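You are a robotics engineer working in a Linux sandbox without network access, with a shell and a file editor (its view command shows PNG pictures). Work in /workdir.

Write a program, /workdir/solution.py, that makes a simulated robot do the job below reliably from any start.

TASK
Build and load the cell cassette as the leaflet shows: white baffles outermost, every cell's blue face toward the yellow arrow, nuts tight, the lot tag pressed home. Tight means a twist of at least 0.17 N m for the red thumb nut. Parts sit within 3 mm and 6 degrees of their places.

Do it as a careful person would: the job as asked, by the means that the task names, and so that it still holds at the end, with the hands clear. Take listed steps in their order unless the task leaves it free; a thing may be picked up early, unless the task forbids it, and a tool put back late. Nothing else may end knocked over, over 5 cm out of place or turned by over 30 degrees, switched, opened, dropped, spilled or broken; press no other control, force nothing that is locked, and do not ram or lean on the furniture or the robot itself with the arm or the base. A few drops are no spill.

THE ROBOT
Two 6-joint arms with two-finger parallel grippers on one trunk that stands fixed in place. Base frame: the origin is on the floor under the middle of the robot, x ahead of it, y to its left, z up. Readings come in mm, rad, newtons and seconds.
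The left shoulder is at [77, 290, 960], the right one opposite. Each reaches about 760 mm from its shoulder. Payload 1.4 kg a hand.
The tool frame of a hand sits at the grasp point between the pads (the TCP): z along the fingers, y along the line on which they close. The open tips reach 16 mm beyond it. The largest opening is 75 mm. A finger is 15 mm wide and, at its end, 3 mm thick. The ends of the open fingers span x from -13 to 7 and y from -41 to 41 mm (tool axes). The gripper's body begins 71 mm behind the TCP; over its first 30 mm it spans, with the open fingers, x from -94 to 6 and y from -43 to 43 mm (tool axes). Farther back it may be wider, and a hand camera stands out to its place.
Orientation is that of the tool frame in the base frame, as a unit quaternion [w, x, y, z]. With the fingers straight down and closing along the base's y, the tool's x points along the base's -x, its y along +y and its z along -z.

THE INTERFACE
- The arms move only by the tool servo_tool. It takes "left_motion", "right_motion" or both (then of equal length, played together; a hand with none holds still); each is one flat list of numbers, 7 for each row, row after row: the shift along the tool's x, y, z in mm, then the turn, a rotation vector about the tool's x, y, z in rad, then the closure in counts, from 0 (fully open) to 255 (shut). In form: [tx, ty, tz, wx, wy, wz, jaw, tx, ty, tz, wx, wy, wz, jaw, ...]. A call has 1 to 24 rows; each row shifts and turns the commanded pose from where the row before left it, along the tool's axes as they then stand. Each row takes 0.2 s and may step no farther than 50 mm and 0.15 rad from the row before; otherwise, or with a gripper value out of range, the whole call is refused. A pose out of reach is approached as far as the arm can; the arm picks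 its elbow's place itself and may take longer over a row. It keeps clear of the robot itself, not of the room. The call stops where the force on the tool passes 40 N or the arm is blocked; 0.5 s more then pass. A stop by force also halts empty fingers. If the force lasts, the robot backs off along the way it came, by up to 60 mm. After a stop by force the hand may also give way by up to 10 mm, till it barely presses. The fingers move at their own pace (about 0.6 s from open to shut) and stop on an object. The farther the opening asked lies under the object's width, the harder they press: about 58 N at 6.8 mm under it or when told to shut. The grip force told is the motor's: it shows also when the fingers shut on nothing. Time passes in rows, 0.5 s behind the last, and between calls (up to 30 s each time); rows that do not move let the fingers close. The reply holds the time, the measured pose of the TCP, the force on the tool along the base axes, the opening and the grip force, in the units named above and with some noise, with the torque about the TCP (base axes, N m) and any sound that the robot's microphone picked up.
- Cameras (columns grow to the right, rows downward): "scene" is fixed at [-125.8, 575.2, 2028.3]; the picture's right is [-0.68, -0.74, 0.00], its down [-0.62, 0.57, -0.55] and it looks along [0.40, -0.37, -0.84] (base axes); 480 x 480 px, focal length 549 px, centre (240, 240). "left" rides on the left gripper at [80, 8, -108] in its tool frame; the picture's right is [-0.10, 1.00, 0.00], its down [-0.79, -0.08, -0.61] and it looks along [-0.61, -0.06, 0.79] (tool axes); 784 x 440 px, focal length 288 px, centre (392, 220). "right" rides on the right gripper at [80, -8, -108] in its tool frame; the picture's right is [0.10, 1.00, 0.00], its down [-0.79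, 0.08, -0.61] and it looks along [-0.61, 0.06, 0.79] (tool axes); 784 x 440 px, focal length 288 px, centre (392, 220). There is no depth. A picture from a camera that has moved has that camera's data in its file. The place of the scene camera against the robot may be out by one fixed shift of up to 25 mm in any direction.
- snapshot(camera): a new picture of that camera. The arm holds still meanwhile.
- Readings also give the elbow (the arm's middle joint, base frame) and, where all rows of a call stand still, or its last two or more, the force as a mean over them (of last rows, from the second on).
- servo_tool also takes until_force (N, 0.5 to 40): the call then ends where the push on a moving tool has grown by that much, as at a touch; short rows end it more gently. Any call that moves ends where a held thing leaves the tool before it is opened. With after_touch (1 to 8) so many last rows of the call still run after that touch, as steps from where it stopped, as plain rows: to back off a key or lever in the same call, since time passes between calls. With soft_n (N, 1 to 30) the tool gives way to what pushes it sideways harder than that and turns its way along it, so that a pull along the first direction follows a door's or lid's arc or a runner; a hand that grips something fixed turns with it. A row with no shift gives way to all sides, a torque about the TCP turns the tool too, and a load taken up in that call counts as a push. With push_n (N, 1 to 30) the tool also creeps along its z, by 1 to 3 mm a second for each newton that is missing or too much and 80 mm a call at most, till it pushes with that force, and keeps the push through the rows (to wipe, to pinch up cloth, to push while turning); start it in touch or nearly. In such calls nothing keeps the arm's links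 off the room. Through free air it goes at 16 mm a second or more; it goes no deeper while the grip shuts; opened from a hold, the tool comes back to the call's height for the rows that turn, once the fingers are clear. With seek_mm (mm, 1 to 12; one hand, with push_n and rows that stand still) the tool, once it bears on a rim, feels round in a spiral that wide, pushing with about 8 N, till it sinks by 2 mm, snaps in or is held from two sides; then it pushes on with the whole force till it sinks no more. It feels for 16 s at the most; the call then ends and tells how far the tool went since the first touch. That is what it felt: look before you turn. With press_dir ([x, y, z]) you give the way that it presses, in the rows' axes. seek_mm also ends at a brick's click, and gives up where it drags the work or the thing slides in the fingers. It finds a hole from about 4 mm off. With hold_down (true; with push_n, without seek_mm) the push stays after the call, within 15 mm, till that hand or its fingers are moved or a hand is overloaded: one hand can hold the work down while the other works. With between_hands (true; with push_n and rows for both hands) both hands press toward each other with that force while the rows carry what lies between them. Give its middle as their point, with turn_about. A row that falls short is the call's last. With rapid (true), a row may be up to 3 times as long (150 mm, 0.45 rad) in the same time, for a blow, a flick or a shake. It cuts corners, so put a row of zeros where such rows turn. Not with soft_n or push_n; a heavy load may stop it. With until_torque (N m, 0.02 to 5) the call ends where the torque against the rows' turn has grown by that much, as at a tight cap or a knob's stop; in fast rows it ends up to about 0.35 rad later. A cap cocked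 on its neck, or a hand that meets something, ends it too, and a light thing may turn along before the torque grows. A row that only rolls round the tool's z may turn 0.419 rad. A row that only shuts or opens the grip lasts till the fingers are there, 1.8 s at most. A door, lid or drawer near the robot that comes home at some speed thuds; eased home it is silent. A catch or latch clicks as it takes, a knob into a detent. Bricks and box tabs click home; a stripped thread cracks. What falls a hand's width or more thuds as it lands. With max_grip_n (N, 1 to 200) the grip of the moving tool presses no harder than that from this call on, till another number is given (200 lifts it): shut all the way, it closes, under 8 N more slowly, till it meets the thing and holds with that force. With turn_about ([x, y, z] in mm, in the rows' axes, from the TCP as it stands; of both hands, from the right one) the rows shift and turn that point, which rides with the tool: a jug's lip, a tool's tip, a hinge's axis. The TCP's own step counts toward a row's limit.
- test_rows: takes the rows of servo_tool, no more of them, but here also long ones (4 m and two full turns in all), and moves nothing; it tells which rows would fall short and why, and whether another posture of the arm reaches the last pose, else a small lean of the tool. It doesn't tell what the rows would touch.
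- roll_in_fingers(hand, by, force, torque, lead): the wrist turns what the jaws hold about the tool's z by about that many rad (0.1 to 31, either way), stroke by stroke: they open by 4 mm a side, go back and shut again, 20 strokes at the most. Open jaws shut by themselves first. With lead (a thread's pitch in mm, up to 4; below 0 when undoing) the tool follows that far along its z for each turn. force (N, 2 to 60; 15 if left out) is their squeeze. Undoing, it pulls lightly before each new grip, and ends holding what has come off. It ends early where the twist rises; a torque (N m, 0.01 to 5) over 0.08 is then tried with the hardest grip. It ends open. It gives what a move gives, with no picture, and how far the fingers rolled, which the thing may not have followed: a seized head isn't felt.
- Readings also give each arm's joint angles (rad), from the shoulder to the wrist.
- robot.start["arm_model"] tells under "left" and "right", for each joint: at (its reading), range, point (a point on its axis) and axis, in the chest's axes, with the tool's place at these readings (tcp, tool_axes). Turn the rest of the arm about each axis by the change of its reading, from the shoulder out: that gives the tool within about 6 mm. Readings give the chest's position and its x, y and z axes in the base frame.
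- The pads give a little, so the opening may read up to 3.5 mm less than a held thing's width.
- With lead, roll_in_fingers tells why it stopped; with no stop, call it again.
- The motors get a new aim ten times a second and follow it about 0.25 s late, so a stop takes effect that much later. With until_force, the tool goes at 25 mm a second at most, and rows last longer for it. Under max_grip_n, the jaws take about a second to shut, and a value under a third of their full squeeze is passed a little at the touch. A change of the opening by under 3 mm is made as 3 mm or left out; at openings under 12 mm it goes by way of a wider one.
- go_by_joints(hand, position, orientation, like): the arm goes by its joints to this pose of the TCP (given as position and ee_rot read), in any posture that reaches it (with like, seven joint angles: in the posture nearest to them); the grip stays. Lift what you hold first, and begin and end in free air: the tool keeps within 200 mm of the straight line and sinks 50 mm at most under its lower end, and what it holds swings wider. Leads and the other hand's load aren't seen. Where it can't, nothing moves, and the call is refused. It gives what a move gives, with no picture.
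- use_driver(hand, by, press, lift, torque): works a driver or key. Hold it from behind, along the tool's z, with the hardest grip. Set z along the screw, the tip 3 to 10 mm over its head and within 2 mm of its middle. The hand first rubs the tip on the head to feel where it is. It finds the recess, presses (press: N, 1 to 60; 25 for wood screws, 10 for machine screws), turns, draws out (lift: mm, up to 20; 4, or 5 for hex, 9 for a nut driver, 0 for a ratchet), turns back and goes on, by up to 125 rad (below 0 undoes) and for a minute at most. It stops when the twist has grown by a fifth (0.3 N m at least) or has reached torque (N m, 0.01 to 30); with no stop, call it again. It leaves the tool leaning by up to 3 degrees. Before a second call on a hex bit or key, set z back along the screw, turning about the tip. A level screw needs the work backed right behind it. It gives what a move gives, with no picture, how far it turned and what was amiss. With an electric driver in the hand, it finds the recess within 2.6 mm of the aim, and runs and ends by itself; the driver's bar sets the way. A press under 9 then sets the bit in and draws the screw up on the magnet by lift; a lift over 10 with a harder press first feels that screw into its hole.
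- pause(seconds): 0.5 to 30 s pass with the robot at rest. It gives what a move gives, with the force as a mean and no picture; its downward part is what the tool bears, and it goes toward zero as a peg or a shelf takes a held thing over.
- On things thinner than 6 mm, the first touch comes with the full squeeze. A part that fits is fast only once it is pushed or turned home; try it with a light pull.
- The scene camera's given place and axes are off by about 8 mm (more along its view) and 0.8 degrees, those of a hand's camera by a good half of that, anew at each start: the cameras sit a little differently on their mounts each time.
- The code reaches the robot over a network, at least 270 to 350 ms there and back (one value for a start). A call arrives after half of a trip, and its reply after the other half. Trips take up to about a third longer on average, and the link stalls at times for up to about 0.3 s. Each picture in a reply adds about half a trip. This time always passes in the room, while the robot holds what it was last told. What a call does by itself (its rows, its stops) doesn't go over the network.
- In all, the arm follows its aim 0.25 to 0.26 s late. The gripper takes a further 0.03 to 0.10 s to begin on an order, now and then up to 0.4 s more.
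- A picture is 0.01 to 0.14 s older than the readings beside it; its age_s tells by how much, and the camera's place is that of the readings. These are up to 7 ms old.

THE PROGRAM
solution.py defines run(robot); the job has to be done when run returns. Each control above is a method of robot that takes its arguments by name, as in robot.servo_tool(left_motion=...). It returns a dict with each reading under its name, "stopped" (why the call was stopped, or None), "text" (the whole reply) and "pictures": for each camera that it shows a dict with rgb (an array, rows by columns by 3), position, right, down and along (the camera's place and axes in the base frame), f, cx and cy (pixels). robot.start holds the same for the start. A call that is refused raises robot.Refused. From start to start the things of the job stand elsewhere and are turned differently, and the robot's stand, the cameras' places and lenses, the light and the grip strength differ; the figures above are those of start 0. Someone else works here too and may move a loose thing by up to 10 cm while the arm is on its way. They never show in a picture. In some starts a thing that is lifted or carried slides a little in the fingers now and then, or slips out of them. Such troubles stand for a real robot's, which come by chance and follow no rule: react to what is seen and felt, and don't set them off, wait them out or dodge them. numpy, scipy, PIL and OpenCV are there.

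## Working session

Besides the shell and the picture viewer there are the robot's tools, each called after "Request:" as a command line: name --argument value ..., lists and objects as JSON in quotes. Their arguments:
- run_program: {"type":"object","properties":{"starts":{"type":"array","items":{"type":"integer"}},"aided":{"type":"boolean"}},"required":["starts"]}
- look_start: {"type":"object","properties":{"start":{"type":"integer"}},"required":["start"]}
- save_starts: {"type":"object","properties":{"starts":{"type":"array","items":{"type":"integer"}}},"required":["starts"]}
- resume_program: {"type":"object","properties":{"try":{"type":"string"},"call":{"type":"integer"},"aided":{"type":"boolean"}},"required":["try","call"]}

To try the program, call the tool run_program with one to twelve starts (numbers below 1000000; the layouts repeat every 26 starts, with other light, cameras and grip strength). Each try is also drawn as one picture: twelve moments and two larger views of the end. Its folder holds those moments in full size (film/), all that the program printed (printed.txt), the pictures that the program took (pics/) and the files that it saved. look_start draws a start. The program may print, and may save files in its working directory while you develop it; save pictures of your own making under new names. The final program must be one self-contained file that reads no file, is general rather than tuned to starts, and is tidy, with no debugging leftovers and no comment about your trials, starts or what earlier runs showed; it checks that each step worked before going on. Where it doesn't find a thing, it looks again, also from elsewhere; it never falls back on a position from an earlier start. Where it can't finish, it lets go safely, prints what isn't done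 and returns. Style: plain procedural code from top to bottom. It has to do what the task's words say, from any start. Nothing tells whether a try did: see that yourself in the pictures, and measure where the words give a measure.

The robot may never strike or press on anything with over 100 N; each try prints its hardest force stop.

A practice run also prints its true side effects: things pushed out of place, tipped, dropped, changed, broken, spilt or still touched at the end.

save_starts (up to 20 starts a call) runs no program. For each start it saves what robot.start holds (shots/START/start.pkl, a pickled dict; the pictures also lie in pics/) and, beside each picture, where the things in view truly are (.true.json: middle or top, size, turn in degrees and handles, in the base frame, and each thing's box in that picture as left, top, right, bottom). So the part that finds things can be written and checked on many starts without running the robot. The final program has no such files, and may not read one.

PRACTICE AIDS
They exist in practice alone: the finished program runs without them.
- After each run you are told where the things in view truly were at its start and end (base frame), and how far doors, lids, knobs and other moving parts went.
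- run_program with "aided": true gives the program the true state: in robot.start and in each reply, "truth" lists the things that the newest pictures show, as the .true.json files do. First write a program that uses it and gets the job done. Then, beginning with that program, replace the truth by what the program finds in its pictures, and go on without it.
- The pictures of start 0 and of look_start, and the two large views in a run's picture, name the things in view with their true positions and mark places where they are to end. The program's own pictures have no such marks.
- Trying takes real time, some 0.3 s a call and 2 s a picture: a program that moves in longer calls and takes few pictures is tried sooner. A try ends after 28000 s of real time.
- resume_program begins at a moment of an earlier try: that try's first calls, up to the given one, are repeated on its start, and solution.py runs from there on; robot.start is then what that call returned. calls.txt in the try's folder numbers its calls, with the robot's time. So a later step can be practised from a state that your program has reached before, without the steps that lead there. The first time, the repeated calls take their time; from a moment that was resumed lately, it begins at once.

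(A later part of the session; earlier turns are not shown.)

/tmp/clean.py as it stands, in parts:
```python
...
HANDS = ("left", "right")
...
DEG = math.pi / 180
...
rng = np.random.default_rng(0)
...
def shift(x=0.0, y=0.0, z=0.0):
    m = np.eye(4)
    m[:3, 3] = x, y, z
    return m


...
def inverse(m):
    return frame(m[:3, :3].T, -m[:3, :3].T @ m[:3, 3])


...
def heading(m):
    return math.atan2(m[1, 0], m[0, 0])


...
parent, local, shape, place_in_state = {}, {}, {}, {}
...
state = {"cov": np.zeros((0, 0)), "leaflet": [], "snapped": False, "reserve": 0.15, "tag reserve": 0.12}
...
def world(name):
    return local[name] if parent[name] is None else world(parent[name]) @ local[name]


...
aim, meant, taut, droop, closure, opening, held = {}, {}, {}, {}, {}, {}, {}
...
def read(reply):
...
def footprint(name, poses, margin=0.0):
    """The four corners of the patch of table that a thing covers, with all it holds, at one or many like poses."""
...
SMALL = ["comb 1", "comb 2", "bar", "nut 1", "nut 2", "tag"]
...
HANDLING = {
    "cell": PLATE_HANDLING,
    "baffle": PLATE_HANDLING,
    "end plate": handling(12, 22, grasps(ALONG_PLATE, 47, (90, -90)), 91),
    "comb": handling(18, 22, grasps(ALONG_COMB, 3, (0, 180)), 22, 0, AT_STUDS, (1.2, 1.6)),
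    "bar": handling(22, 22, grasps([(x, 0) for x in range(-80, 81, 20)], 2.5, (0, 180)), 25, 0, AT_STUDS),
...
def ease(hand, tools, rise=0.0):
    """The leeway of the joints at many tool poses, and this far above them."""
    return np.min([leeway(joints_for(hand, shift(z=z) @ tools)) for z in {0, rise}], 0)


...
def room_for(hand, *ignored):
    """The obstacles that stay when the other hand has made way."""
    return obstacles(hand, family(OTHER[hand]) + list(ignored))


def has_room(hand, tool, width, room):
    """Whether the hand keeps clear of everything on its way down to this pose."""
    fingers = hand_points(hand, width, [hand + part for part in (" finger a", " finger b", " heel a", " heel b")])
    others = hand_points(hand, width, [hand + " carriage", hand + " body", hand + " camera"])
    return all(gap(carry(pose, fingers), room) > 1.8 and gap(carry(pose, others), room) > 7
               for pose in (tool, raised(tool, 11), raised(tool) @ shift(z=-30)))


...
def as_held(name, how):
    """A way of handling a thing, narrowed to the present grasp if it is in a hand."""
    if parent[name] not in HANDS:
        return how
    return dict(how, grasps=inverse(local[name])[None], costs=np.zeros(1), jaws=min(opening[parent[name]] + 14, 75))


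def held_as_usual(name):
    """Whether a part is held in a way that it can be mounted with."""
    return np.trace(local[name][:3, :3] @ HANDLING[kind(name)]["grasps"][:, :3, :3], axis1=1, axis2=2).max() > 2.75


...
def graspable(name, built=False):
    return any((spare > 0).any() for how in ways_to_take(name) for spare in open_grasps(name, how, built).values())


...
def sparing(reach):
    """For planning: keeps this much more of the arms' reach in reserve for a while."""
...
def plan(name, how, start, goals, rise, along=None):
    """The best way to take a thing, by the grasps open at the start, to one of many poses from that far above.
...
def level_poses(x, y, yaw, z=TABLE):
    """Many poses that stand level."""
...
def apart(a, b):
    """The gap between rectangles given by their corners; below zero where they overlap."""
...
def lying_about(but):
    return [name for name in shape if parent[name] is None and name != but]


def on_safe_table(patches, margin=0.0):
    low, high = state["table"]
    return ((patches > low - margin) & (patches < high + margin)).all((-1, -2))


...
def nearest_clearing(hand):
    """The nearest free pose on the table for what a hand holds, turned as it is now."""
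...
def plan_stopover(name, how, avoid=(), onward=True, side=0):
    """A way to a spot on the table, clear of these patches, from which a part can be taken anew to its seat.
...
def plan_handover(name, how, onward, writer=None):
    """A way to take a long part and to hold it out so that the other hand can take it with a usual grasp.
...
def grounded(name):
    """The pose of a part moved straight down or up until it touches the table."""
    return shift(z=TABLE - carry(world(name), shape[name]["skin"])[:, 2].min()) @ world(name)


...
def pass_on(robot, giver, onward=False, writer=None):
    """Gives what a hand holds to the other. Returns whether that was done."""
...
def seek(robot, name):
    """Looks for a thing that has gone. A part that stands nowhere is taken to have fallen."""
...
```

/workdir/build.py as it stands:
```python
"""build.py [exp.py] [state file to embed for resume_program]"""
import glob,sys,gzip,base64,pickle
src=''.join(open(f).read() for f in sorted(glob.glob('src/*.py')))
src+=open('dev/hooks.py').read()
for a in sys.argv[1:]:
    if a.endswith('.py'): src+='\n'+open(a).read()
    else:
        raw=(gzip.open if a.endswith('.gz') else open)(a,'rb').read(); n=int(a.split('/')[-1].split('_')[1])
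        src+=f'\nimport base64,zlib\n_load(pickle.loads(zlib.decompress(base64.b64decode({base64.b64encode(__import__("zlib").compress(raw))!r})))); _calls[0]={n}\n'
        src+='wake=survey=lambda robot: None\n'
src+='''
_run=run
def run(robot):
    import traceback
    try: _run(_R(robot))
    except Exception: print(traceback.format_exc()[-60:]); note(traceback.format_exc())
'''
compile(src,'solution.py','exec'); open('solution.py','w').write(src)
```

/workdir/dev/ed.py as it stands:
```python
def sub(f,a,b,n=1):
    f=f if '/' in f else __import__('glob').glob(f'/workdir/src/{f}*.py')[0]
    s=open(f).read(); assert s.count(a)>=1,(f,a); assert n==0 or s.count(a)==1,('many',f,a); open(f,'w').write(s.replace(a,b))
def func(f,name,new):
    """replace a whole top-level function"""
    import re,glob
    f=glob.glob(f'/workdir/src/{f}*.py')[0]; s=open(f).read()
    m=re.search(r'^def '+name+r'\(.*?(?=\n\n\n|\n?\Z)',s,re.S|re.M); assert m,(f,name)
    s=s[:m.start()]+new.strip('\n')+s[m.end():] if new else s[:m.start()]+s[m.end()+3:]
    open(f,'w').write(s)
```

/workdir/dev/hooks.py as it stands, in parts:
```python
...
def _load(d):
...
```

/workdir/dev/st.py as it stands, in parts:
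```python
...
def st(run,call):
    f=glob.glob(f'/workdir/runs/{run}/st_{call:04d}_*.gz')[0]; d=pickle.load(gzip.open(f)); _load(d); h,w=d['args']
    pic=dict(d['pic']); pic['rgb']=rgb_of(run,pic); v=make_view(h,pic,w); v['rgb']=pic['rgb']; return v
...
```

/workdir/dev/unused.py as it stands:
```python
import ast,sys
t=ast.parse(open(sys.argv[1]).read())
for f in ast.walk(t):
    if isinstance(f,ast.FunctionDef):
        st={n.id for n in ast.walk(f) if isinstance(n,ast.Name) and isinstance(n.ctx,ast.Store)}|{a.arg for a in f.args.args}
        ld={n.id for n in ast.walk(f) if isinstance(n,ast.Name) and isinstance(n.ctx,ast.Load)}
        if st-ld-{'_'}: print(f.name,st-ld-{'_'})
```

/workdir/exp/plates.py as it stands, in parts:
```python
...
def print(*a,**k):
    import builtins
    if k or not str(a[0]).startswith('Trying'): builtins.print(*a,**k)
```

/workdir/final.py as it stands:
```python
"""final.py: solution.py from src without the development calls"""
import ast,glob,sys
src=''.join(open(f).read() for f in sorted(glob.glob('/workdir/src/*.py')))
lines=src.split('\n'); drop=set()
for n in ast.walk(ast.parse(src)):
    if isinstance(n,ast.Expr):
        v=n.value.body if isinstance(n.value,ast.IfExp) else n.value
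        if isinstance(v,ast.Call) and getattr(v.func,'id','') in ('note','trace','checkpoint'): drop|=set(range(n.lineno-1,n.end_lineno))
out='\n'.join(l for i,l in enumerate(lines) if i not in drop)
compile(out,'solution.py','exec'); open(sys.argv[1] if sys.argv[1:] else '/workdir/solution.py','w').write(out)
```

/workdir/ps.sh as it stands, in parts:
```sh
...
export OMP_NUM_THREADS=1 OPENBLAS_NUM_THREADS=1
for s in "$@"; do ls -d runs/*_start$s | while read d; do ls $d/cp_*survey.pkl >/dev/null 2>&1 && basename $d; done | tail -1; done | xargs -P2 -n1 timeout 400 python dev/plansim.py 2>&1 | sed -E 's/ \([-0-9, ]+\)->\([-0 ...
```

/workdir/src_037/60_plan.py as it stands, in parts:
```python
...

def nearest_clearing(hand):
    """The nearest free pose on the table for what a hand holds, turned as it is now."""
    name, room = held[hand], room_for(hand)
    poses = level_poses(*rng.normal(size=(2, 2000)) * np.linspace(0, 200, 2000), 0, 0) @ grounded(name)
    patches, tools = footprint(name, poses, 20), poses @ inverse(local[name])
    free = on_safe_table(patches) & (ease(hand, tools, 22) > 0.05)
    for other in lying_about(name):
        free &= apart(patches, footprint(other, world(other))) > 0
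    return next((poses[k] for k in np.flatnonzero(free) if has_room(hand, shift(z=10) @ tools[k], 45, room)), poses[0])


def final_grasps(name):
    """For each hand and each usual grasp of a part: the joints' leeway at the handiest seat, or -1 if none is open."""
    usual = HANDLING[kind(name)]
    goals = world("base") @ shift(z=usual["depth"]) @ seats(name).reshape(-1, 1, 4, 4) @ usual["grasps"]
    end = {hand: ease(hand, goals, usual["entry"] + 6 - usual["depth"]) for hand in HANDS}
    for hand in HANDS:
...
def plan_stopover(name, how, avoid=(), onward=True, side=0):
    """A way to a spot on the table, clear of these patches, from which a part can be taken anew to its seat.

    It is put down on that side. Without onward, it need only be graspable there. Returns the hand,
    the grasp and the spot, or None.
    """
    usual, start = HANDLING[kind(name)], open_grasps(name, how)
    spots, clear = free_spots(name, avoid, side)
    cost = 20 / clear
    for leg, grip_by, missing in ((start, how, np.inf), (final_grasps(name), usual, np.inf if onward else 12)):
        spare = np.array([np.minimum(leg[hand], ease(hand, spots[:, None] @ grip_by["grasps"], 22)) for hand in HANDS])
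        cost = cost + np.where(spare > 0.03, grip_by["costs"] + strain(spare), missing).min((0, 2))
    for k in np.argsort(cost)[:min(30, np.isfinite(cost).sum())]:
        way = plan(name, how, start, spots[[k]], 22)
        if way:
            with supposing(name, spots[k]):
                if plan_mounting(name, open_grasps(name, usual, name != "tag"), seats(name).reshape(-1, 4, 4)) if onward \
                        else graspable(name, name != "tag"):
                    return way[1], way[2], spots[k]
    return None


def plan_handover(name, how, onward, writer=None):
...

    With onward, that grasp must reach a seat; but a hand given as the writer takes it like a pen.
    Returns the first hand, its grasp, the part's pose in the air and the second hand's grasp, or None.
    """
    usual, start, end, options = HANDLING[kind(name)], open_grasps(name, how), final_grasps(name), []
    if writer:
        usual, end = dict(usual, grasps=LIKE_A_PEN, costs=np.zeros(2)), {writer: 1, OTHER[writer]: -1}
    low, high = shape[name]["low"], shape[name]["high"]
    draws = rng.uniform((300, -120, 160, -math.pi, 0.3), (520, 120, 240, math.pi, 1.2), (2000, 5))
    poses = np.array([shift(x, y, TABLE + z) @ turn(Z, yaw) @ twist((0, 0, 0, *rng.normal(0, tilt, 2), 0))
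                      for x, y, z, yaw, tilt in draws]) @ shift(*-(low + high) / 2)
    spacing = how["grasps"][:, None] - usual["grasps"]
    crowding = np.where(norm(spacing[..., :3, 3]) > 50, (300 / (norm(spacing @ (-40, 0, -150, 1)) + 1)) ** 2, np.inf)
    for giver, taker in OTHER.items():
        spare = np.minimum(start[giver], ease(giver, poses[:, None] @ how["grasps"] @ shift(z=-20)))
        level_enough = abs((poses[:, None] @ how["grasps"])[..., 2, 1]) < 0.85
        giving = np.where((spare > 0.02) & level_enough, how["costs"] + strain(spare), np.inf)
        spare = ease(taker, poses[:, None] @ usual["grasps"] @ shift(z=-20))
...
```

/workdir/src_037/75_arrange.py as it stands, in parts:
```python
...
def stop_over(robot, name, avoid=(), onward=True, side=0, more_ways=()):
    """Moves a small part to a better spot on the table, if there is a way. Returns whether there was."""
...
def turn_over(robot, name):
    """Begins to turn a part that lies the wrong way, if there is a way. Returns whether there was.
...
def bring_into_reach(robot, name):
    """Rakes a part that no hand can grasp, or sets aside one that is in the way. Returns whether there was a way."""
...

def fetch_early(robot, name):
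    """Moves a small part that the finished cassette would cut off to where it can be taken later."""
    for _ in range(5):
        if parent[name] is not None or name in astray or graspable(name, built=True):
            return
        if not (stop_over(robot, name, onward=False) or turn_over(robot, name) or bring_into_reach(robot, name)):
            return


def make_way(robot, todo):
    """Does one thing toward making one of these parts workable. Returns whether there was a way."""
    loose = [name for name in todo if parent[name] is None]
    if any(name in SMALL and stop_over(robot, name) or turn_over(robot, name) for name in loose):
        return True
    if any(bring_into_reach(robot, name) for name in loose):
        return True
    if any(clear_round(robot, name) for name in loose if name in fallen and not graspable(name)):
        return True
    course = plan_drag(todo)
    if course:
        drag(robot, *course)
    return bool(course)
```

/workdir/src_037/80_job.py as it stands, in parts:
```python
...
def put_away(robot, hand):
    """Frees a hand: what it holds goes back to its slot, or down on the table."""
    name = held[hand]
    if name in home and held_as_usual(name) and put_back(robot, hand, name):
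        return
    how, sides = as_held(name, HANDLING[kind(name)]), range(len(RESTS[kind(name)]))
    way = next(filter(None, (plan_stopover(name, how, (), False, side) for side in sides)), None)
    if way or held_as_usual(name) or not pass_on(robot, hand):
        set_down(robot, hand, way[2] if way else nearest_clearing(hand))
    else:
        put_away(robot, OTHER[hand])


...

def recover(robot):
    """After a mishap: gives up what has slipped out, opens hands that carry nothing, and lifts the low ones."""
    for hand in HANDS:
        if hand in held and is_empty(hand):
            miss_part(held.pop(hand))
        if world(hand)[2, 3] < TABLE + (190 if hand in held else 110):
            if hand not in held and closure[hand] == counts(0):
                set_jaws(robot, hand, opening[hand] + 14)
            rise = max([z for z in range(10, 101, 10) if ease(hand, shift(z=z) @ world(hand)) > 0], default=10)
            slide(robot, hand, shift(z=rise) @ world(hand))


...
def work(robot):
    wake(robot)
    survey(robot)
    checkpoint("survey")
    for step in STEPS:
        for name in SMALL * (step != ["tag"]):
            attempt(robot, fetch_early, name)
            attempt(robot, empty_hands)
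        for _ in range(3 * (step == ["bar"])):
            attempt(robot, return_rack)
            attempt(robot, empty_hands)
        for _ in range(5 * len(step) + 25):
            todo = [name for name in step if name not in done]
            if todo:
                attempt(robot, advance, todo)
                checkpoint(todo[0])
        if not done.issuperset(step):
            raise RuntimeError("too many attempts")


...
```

```bash
cd /workdir && export OMP_NUM_THREADS=1 OPENBLAS_NUM_THREADS=1 && cat > /tmp/e5.py <<'EOF'
exec(open('/workdir/dev/ed.py').read())
func('60','nearest_clearing','''def nearest_clearing(hand):
    """The nearest free pose on the table, or as low over it as the hand allows, for what it holds, tilted as it is."""
    name, room, pivot = held[hand], room_for(hand), shift(*world(held[hand])[:2, 3])
    moves = level_poses(*rng.normal(size=(3, 20000)) * np.linspace(0, (300, 300, 2), 20000).T, 0)
    poses = pivot @ moves @ inverse(pivot) @ grounded(name)
    patches = footprint(name, poses, 15)
    free = on_safe_table(patches) & (poses[:, 0, 3] < 600)
    for other in lying_about(name):
        free &= apart(patches, footprint(other, world(other))) > 0
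    for z in (0, 20, 45):
        tools = shift(z=z + 10) @ poses @ inverse(local[name])
        for k in np.flatnonzero(free & (ease(hand, tools, 12) > 0.05))[:100]:
            if has_room(hand, tools[k], 45, room):
                return shift(z=z) @ poses[k]
    raise LookupError("no place for " + name)
''')
sub('60','''    It is put down on that side. Without onward, it need only be graspable there. Returns the hand,
    the grasp and the spot, or None.''','''    It is put down on that side. Without onward, it need only be graspable there. A part that is held
    already may sit a little deep in the fingers. Returns the hand, the grasp and the spot, or None.''')
sub('60','''        way = plan(name, how, start, spots[[k]], 22)
''','''        way = plan(name, how, start, shift(z=5 * (parent[name] in HANDS)) @ spots[[k]], 22)
''')
sub('60','''    draws = rng.uniform((300, -120, 160, -math.pi, 0.3), (520, 120, 240, math.pi, 1.2), (2000, 5))
''','''    over_table = np.clip(state["table"][0][0] + 50, 300, 440)
    draws = rng.uniform((over_table, -120, 160, -math.pi, 0.3), (520, 120, 240, math.pi, 1.2), (2000, 5))
''')
sub('80','''    if way or held_as_usual(name) or not pass_on(robot, hand):''','''    if way or held_as_usual(name) or not any(pass_on(robot, hand) for _ in range(5)):''')
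sub('80','''    """Frees a hand: what it holds goes back to its slot, or down on the table."""''','''    """Frees a hand: what it holds goes back to its slot or down on the table, if need be by way of the other hand."""''')
s=open('/workdir/src/75_arrange.py').read()
i=s.index('def fetch_early'); j=s.index('def make_way')
open('/workdir/src/75_arrange.py','w').write(s[:i]+s[j:])
sub('80','''def recover(robot):''','''def fetch_early(robot, name):
    """Moves a small part that the finished cassette would cut off, or nearly, to where it can be taken later."""
    for _ in range(5):
        if name in astray:
            seek(robot, name)
        with sparing(0.03):
            if parent[name] is not None or name in astray or graspable(name, built=True):
                return
        if not (stop_over(robot, name, onward=False) or turn_over(robot, name) or bring_into_reach(robot, name)):
            return


def recover(robot):''')
sub('80','''        for name in SMALL * (step != ["tag"]):''','''        for name in 3 * SMALL * (step != ["tag"]):''')
EOF
python /tmp/e5.py && cat > /tmp/k.py <<'EOF'
exec(open('/workdir/dev/st.py').read())
np.set_printoptions(precision=2,suppress=True,linewidth=200)
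VERB=0
for run,c in (('038_start141',130),('038_start144',142),('038_start144',146)):
    _load(pickle.load(gzip.open(glob.glob(f'/workdir/runs/{run}/st_{c:04d}_*.gz')[0])))
    name='bar'; how=as_held(name,HANDLING['bar']); hand=parent[name]
    t=time.time(); w=plan_stopover(name,how,(),False,0); print(run,c,w and (w[2][:2,3],heading(w[2])/DEG),time.time()-t)
    for _ in range(2):
        t=time.time()
        try: p=nearest_clearing(hand); print('  clearing',p[:3,3],p[:3,0],time.time()-t)
        except LookupError as e: print(e,time.time()-t)
    for _ in range(4):
        t=time.time(); w=plan_handover(name,how,False); print('  handover',w and w[2][:3,3],round(time.time()-t,1),end='')
    print()
EOF
python /tmp/k.py
```

```text
038_start141 130 (array([579.23, 465.69]), -174.70573021246707) 0.9915177822113037
  clearing [404.33 -34.42 775.92] [-0.2   0.95 -0.22] 0.17141509056091309
  clearing [369.77 -53.09 775.92] [ 0.06  0.97 -0.22] 0.25620293617248535
  handover [405.88  58.77 934.4 ] 1.3  handover [441.95  68.23 919.51] 1.3  handover [472.58  70.95 895.07] 1.1  handover [398.91  69.25 955.05] 1.1
038_start144 142 None 0.511955738067627
  clearing [ 402.44 -108.37  780.03] [0.05 0.95 0.3 ] 0.2122950553894043
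  clearing [ 404.14 -101.76  780.03] [-0.    0.95  0.3 ] 0.28081727027893066
  handover [482.05  -2.72 953.92] 1.5  handover [483.45  65.   922.1 ] 1.3  handover [469.01 -87.26 903.83] 1.3  handover [443.46 -50.38 947.37] 1.3
038_start144 146 None 0.6596739292144775
  clearing [ 398.75 -121.36  780.79] [-0.02  0.95  0.31] 0.286266565322876
  clearing [ 402.2  -112.08  780.79] [-0.03  0.95  0.31] 0.28673696517944336
  handover [451.87 -44.39 972.22] 1.5  handover [489.81 -13.32 929.33] 1.3  handover [516.37  44.35 939.95] 1.2  handover [435.73 107.82 964.56] 1.3
```

```bash
cd /workdir && export OMP_NUM_THREADS=1 OPENBLAS_NUM_THREADS=1 && (cd runs; ls -d 037_* 038_* 035_start12[67]) | xargs -P2 -n1 timeout 400 python dev/plansim.py 2>&1 | sed -E 's/ \([-0-9, ]+\)->\([-0-9, ]+\)( \||$)/,/g; s/ by (base|rack|end plate [12]) (left|right)//g; s/aside //g; s/DRAG //g; s/\([-0-9, ]+\)->/>/g' | cut -c1-210 > /tmp/ps.txt; cat /tmp/ps.txt
```

```text
Still running in the background as job /tmp/bash_jobs.1000/bf933837af0b (pid 9061).
```

```bash
cat /tmp/ps.txt
```

```text
035_start127 OK 52 s: tag,
035_start126 OK 98 s: tag, tag, nut 2, comb 2, rack >(477, -214, -5) [5] | rack >(532, -192, 8) [14]
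037_start128 OK 70 s: nut 2, bar, base >(367, 12, -100) [2]
037_start129 OK 68 s: tag, bar, base >(404, 82, -77) [6]
037_start130 OK 72 s: tag, rack >(475, -247, -6) [5] | base >(429, -15, -84) [6] | rack >(519, -236, 0) [14]
037_start131 OK 69 s: tag,
037_start132 OK 73 s: bar, nut 1, base >(430, 45, 72) [0] | tag, nut 2, rack >(462, -234, 21) [5] | rack >(528, -242, 4) [14]
037_start133 OK 54 s: tag, comb 2, nut 1, nut 2, rack >(476, -223, -18) [5] | rack >(537, -211, -8) [14]
037_start134 OK 58 s: tag, bar (364, 135, 89) | Hl | RAKED nut 2 (603, 71, -23) {'left': 'bar'} | Hr->(338, 114, 89) | nut 2, bar, base >(421, 90, -86) [4] | comb 1,
037_start135 OK 50 s: nut 1, nut 2, bar, base >(427, -45, -110) [2] | comb 1,
037_start136 OK 35 s: tag,
037_start137 OK 30 s: tag,
037_start138 OK 45 s: bar, nut 1, base >(392, -2, 92) [0] | tag, RAKED comb 1 (619, 57, -52) {}
037_start139 OK 55 s: tag, nut 1, comb 1, nut 2, rack >(447, -300, -15) [5] | rack >(521, -259, 16) [14]
038_start140 OK 76 s: bar, base >(451, 53, 75) [0] | base >(428, 79, 83) [4] | nut 1, nut 2, rack >(473, -202, 35) [5] | rack >(541, -209, 14) [14]
038_start141 OK 90 s: tag, bar (341, -45, -97) | Hr | RAKED nut 1 (661, -274, 175) {'right': 'bar'} | Hl->(494, 412, -153) | nut 1, comb 1, comb 2, nut 1, base >(417, -6, -100) [2] | nut 2, rack >(451, -350, -1
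038_start142 OK 68 s: tag, comb 2, nut 2, rack >(464, -168, 19) [6] | rack >(502, -156, 1) [14]
038_start143 OK 113 s: tag, bar (571, 134, 88) | Hr | Hl | RAKED comb 2 (612, 164, -69) {'left': 'bar'} | Hr->(310, -97, 100) | rack >(478, -213, -12) [5] | nut 1, nut 2, base >(404, 64, -69) [6] | rack >(512, 
038_start144 OK 115 s: bar (410, -70, -92) | Hl | RAKED tag (645, 149, -21) {'left': 'bar'} | Hr->(534, -520, 5) | bar (410, -70, -92) | Hl | Hr | RAKED tag (574, 80, -21) {'right': 'bar'} | Hl->(389, -129, 93)
038_start145 OK 69 s: tag, rack >(524, -167, -8) [5] | nut 1, bar, base >(446, 80, -85) [6] | rack >(558, -153, -3) [14]
038_start146 OK 56 s: comb 1, bar, base >(494, 13, 103) [0] | tag, base >(435, 15, 93) [2] | comb 2,
038_start147 OK 57 s: comb 1, bar, base >(402, 86, 66) [0] | tag, base >(359, 81, 90) [6]
038_start148 OK 46 s: tag, comb 1, bar, base >(425, -7, 67) [2] | comb 2,
038_start150 OK 43 s: tag, nut 1,
038_start149 OK 70 s: tag, comb 1, bar, nut 1, base >(487, 12, -153) [2] | comb 2, nut 2, rack >(455, -303, 17) [5] | base >(479, -10, 165) [6] | rack >(509, -315, 9) [14] | base >(430, -37, 98) [16]
038_start151 OK 45 s: tag, nut 1, comb 2, nut 1, rack >(481, -235, -14) [5] | rack >(528, -253, 15) [14]
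```

```bash
cd /workdir && export OMP_NUM_THREADS=1 OPENBLAS_NUM_THREADS=1 && rm -rf runs/038_*/ov_*.jpg runs/037_*/pics runs/037_*/st_*.gz runs/035_*/pics runs/035_*/st_*.gz; for s in 140 142 143 145 146 147 148 149 150 151; do rm -rf runs/038_start$s/pics runs/038_start$s/st_*.gz; done; sed -i 's/CAP=3500;/CAP=3900;/' dev/hooks.py; python final.py /tmp/clean.py && python dev/unused.py /tmp/clean.py; awk 'length>124' /tmp/clean.py; python build.py && cp -r src src_039
```

```text
(no output)
```

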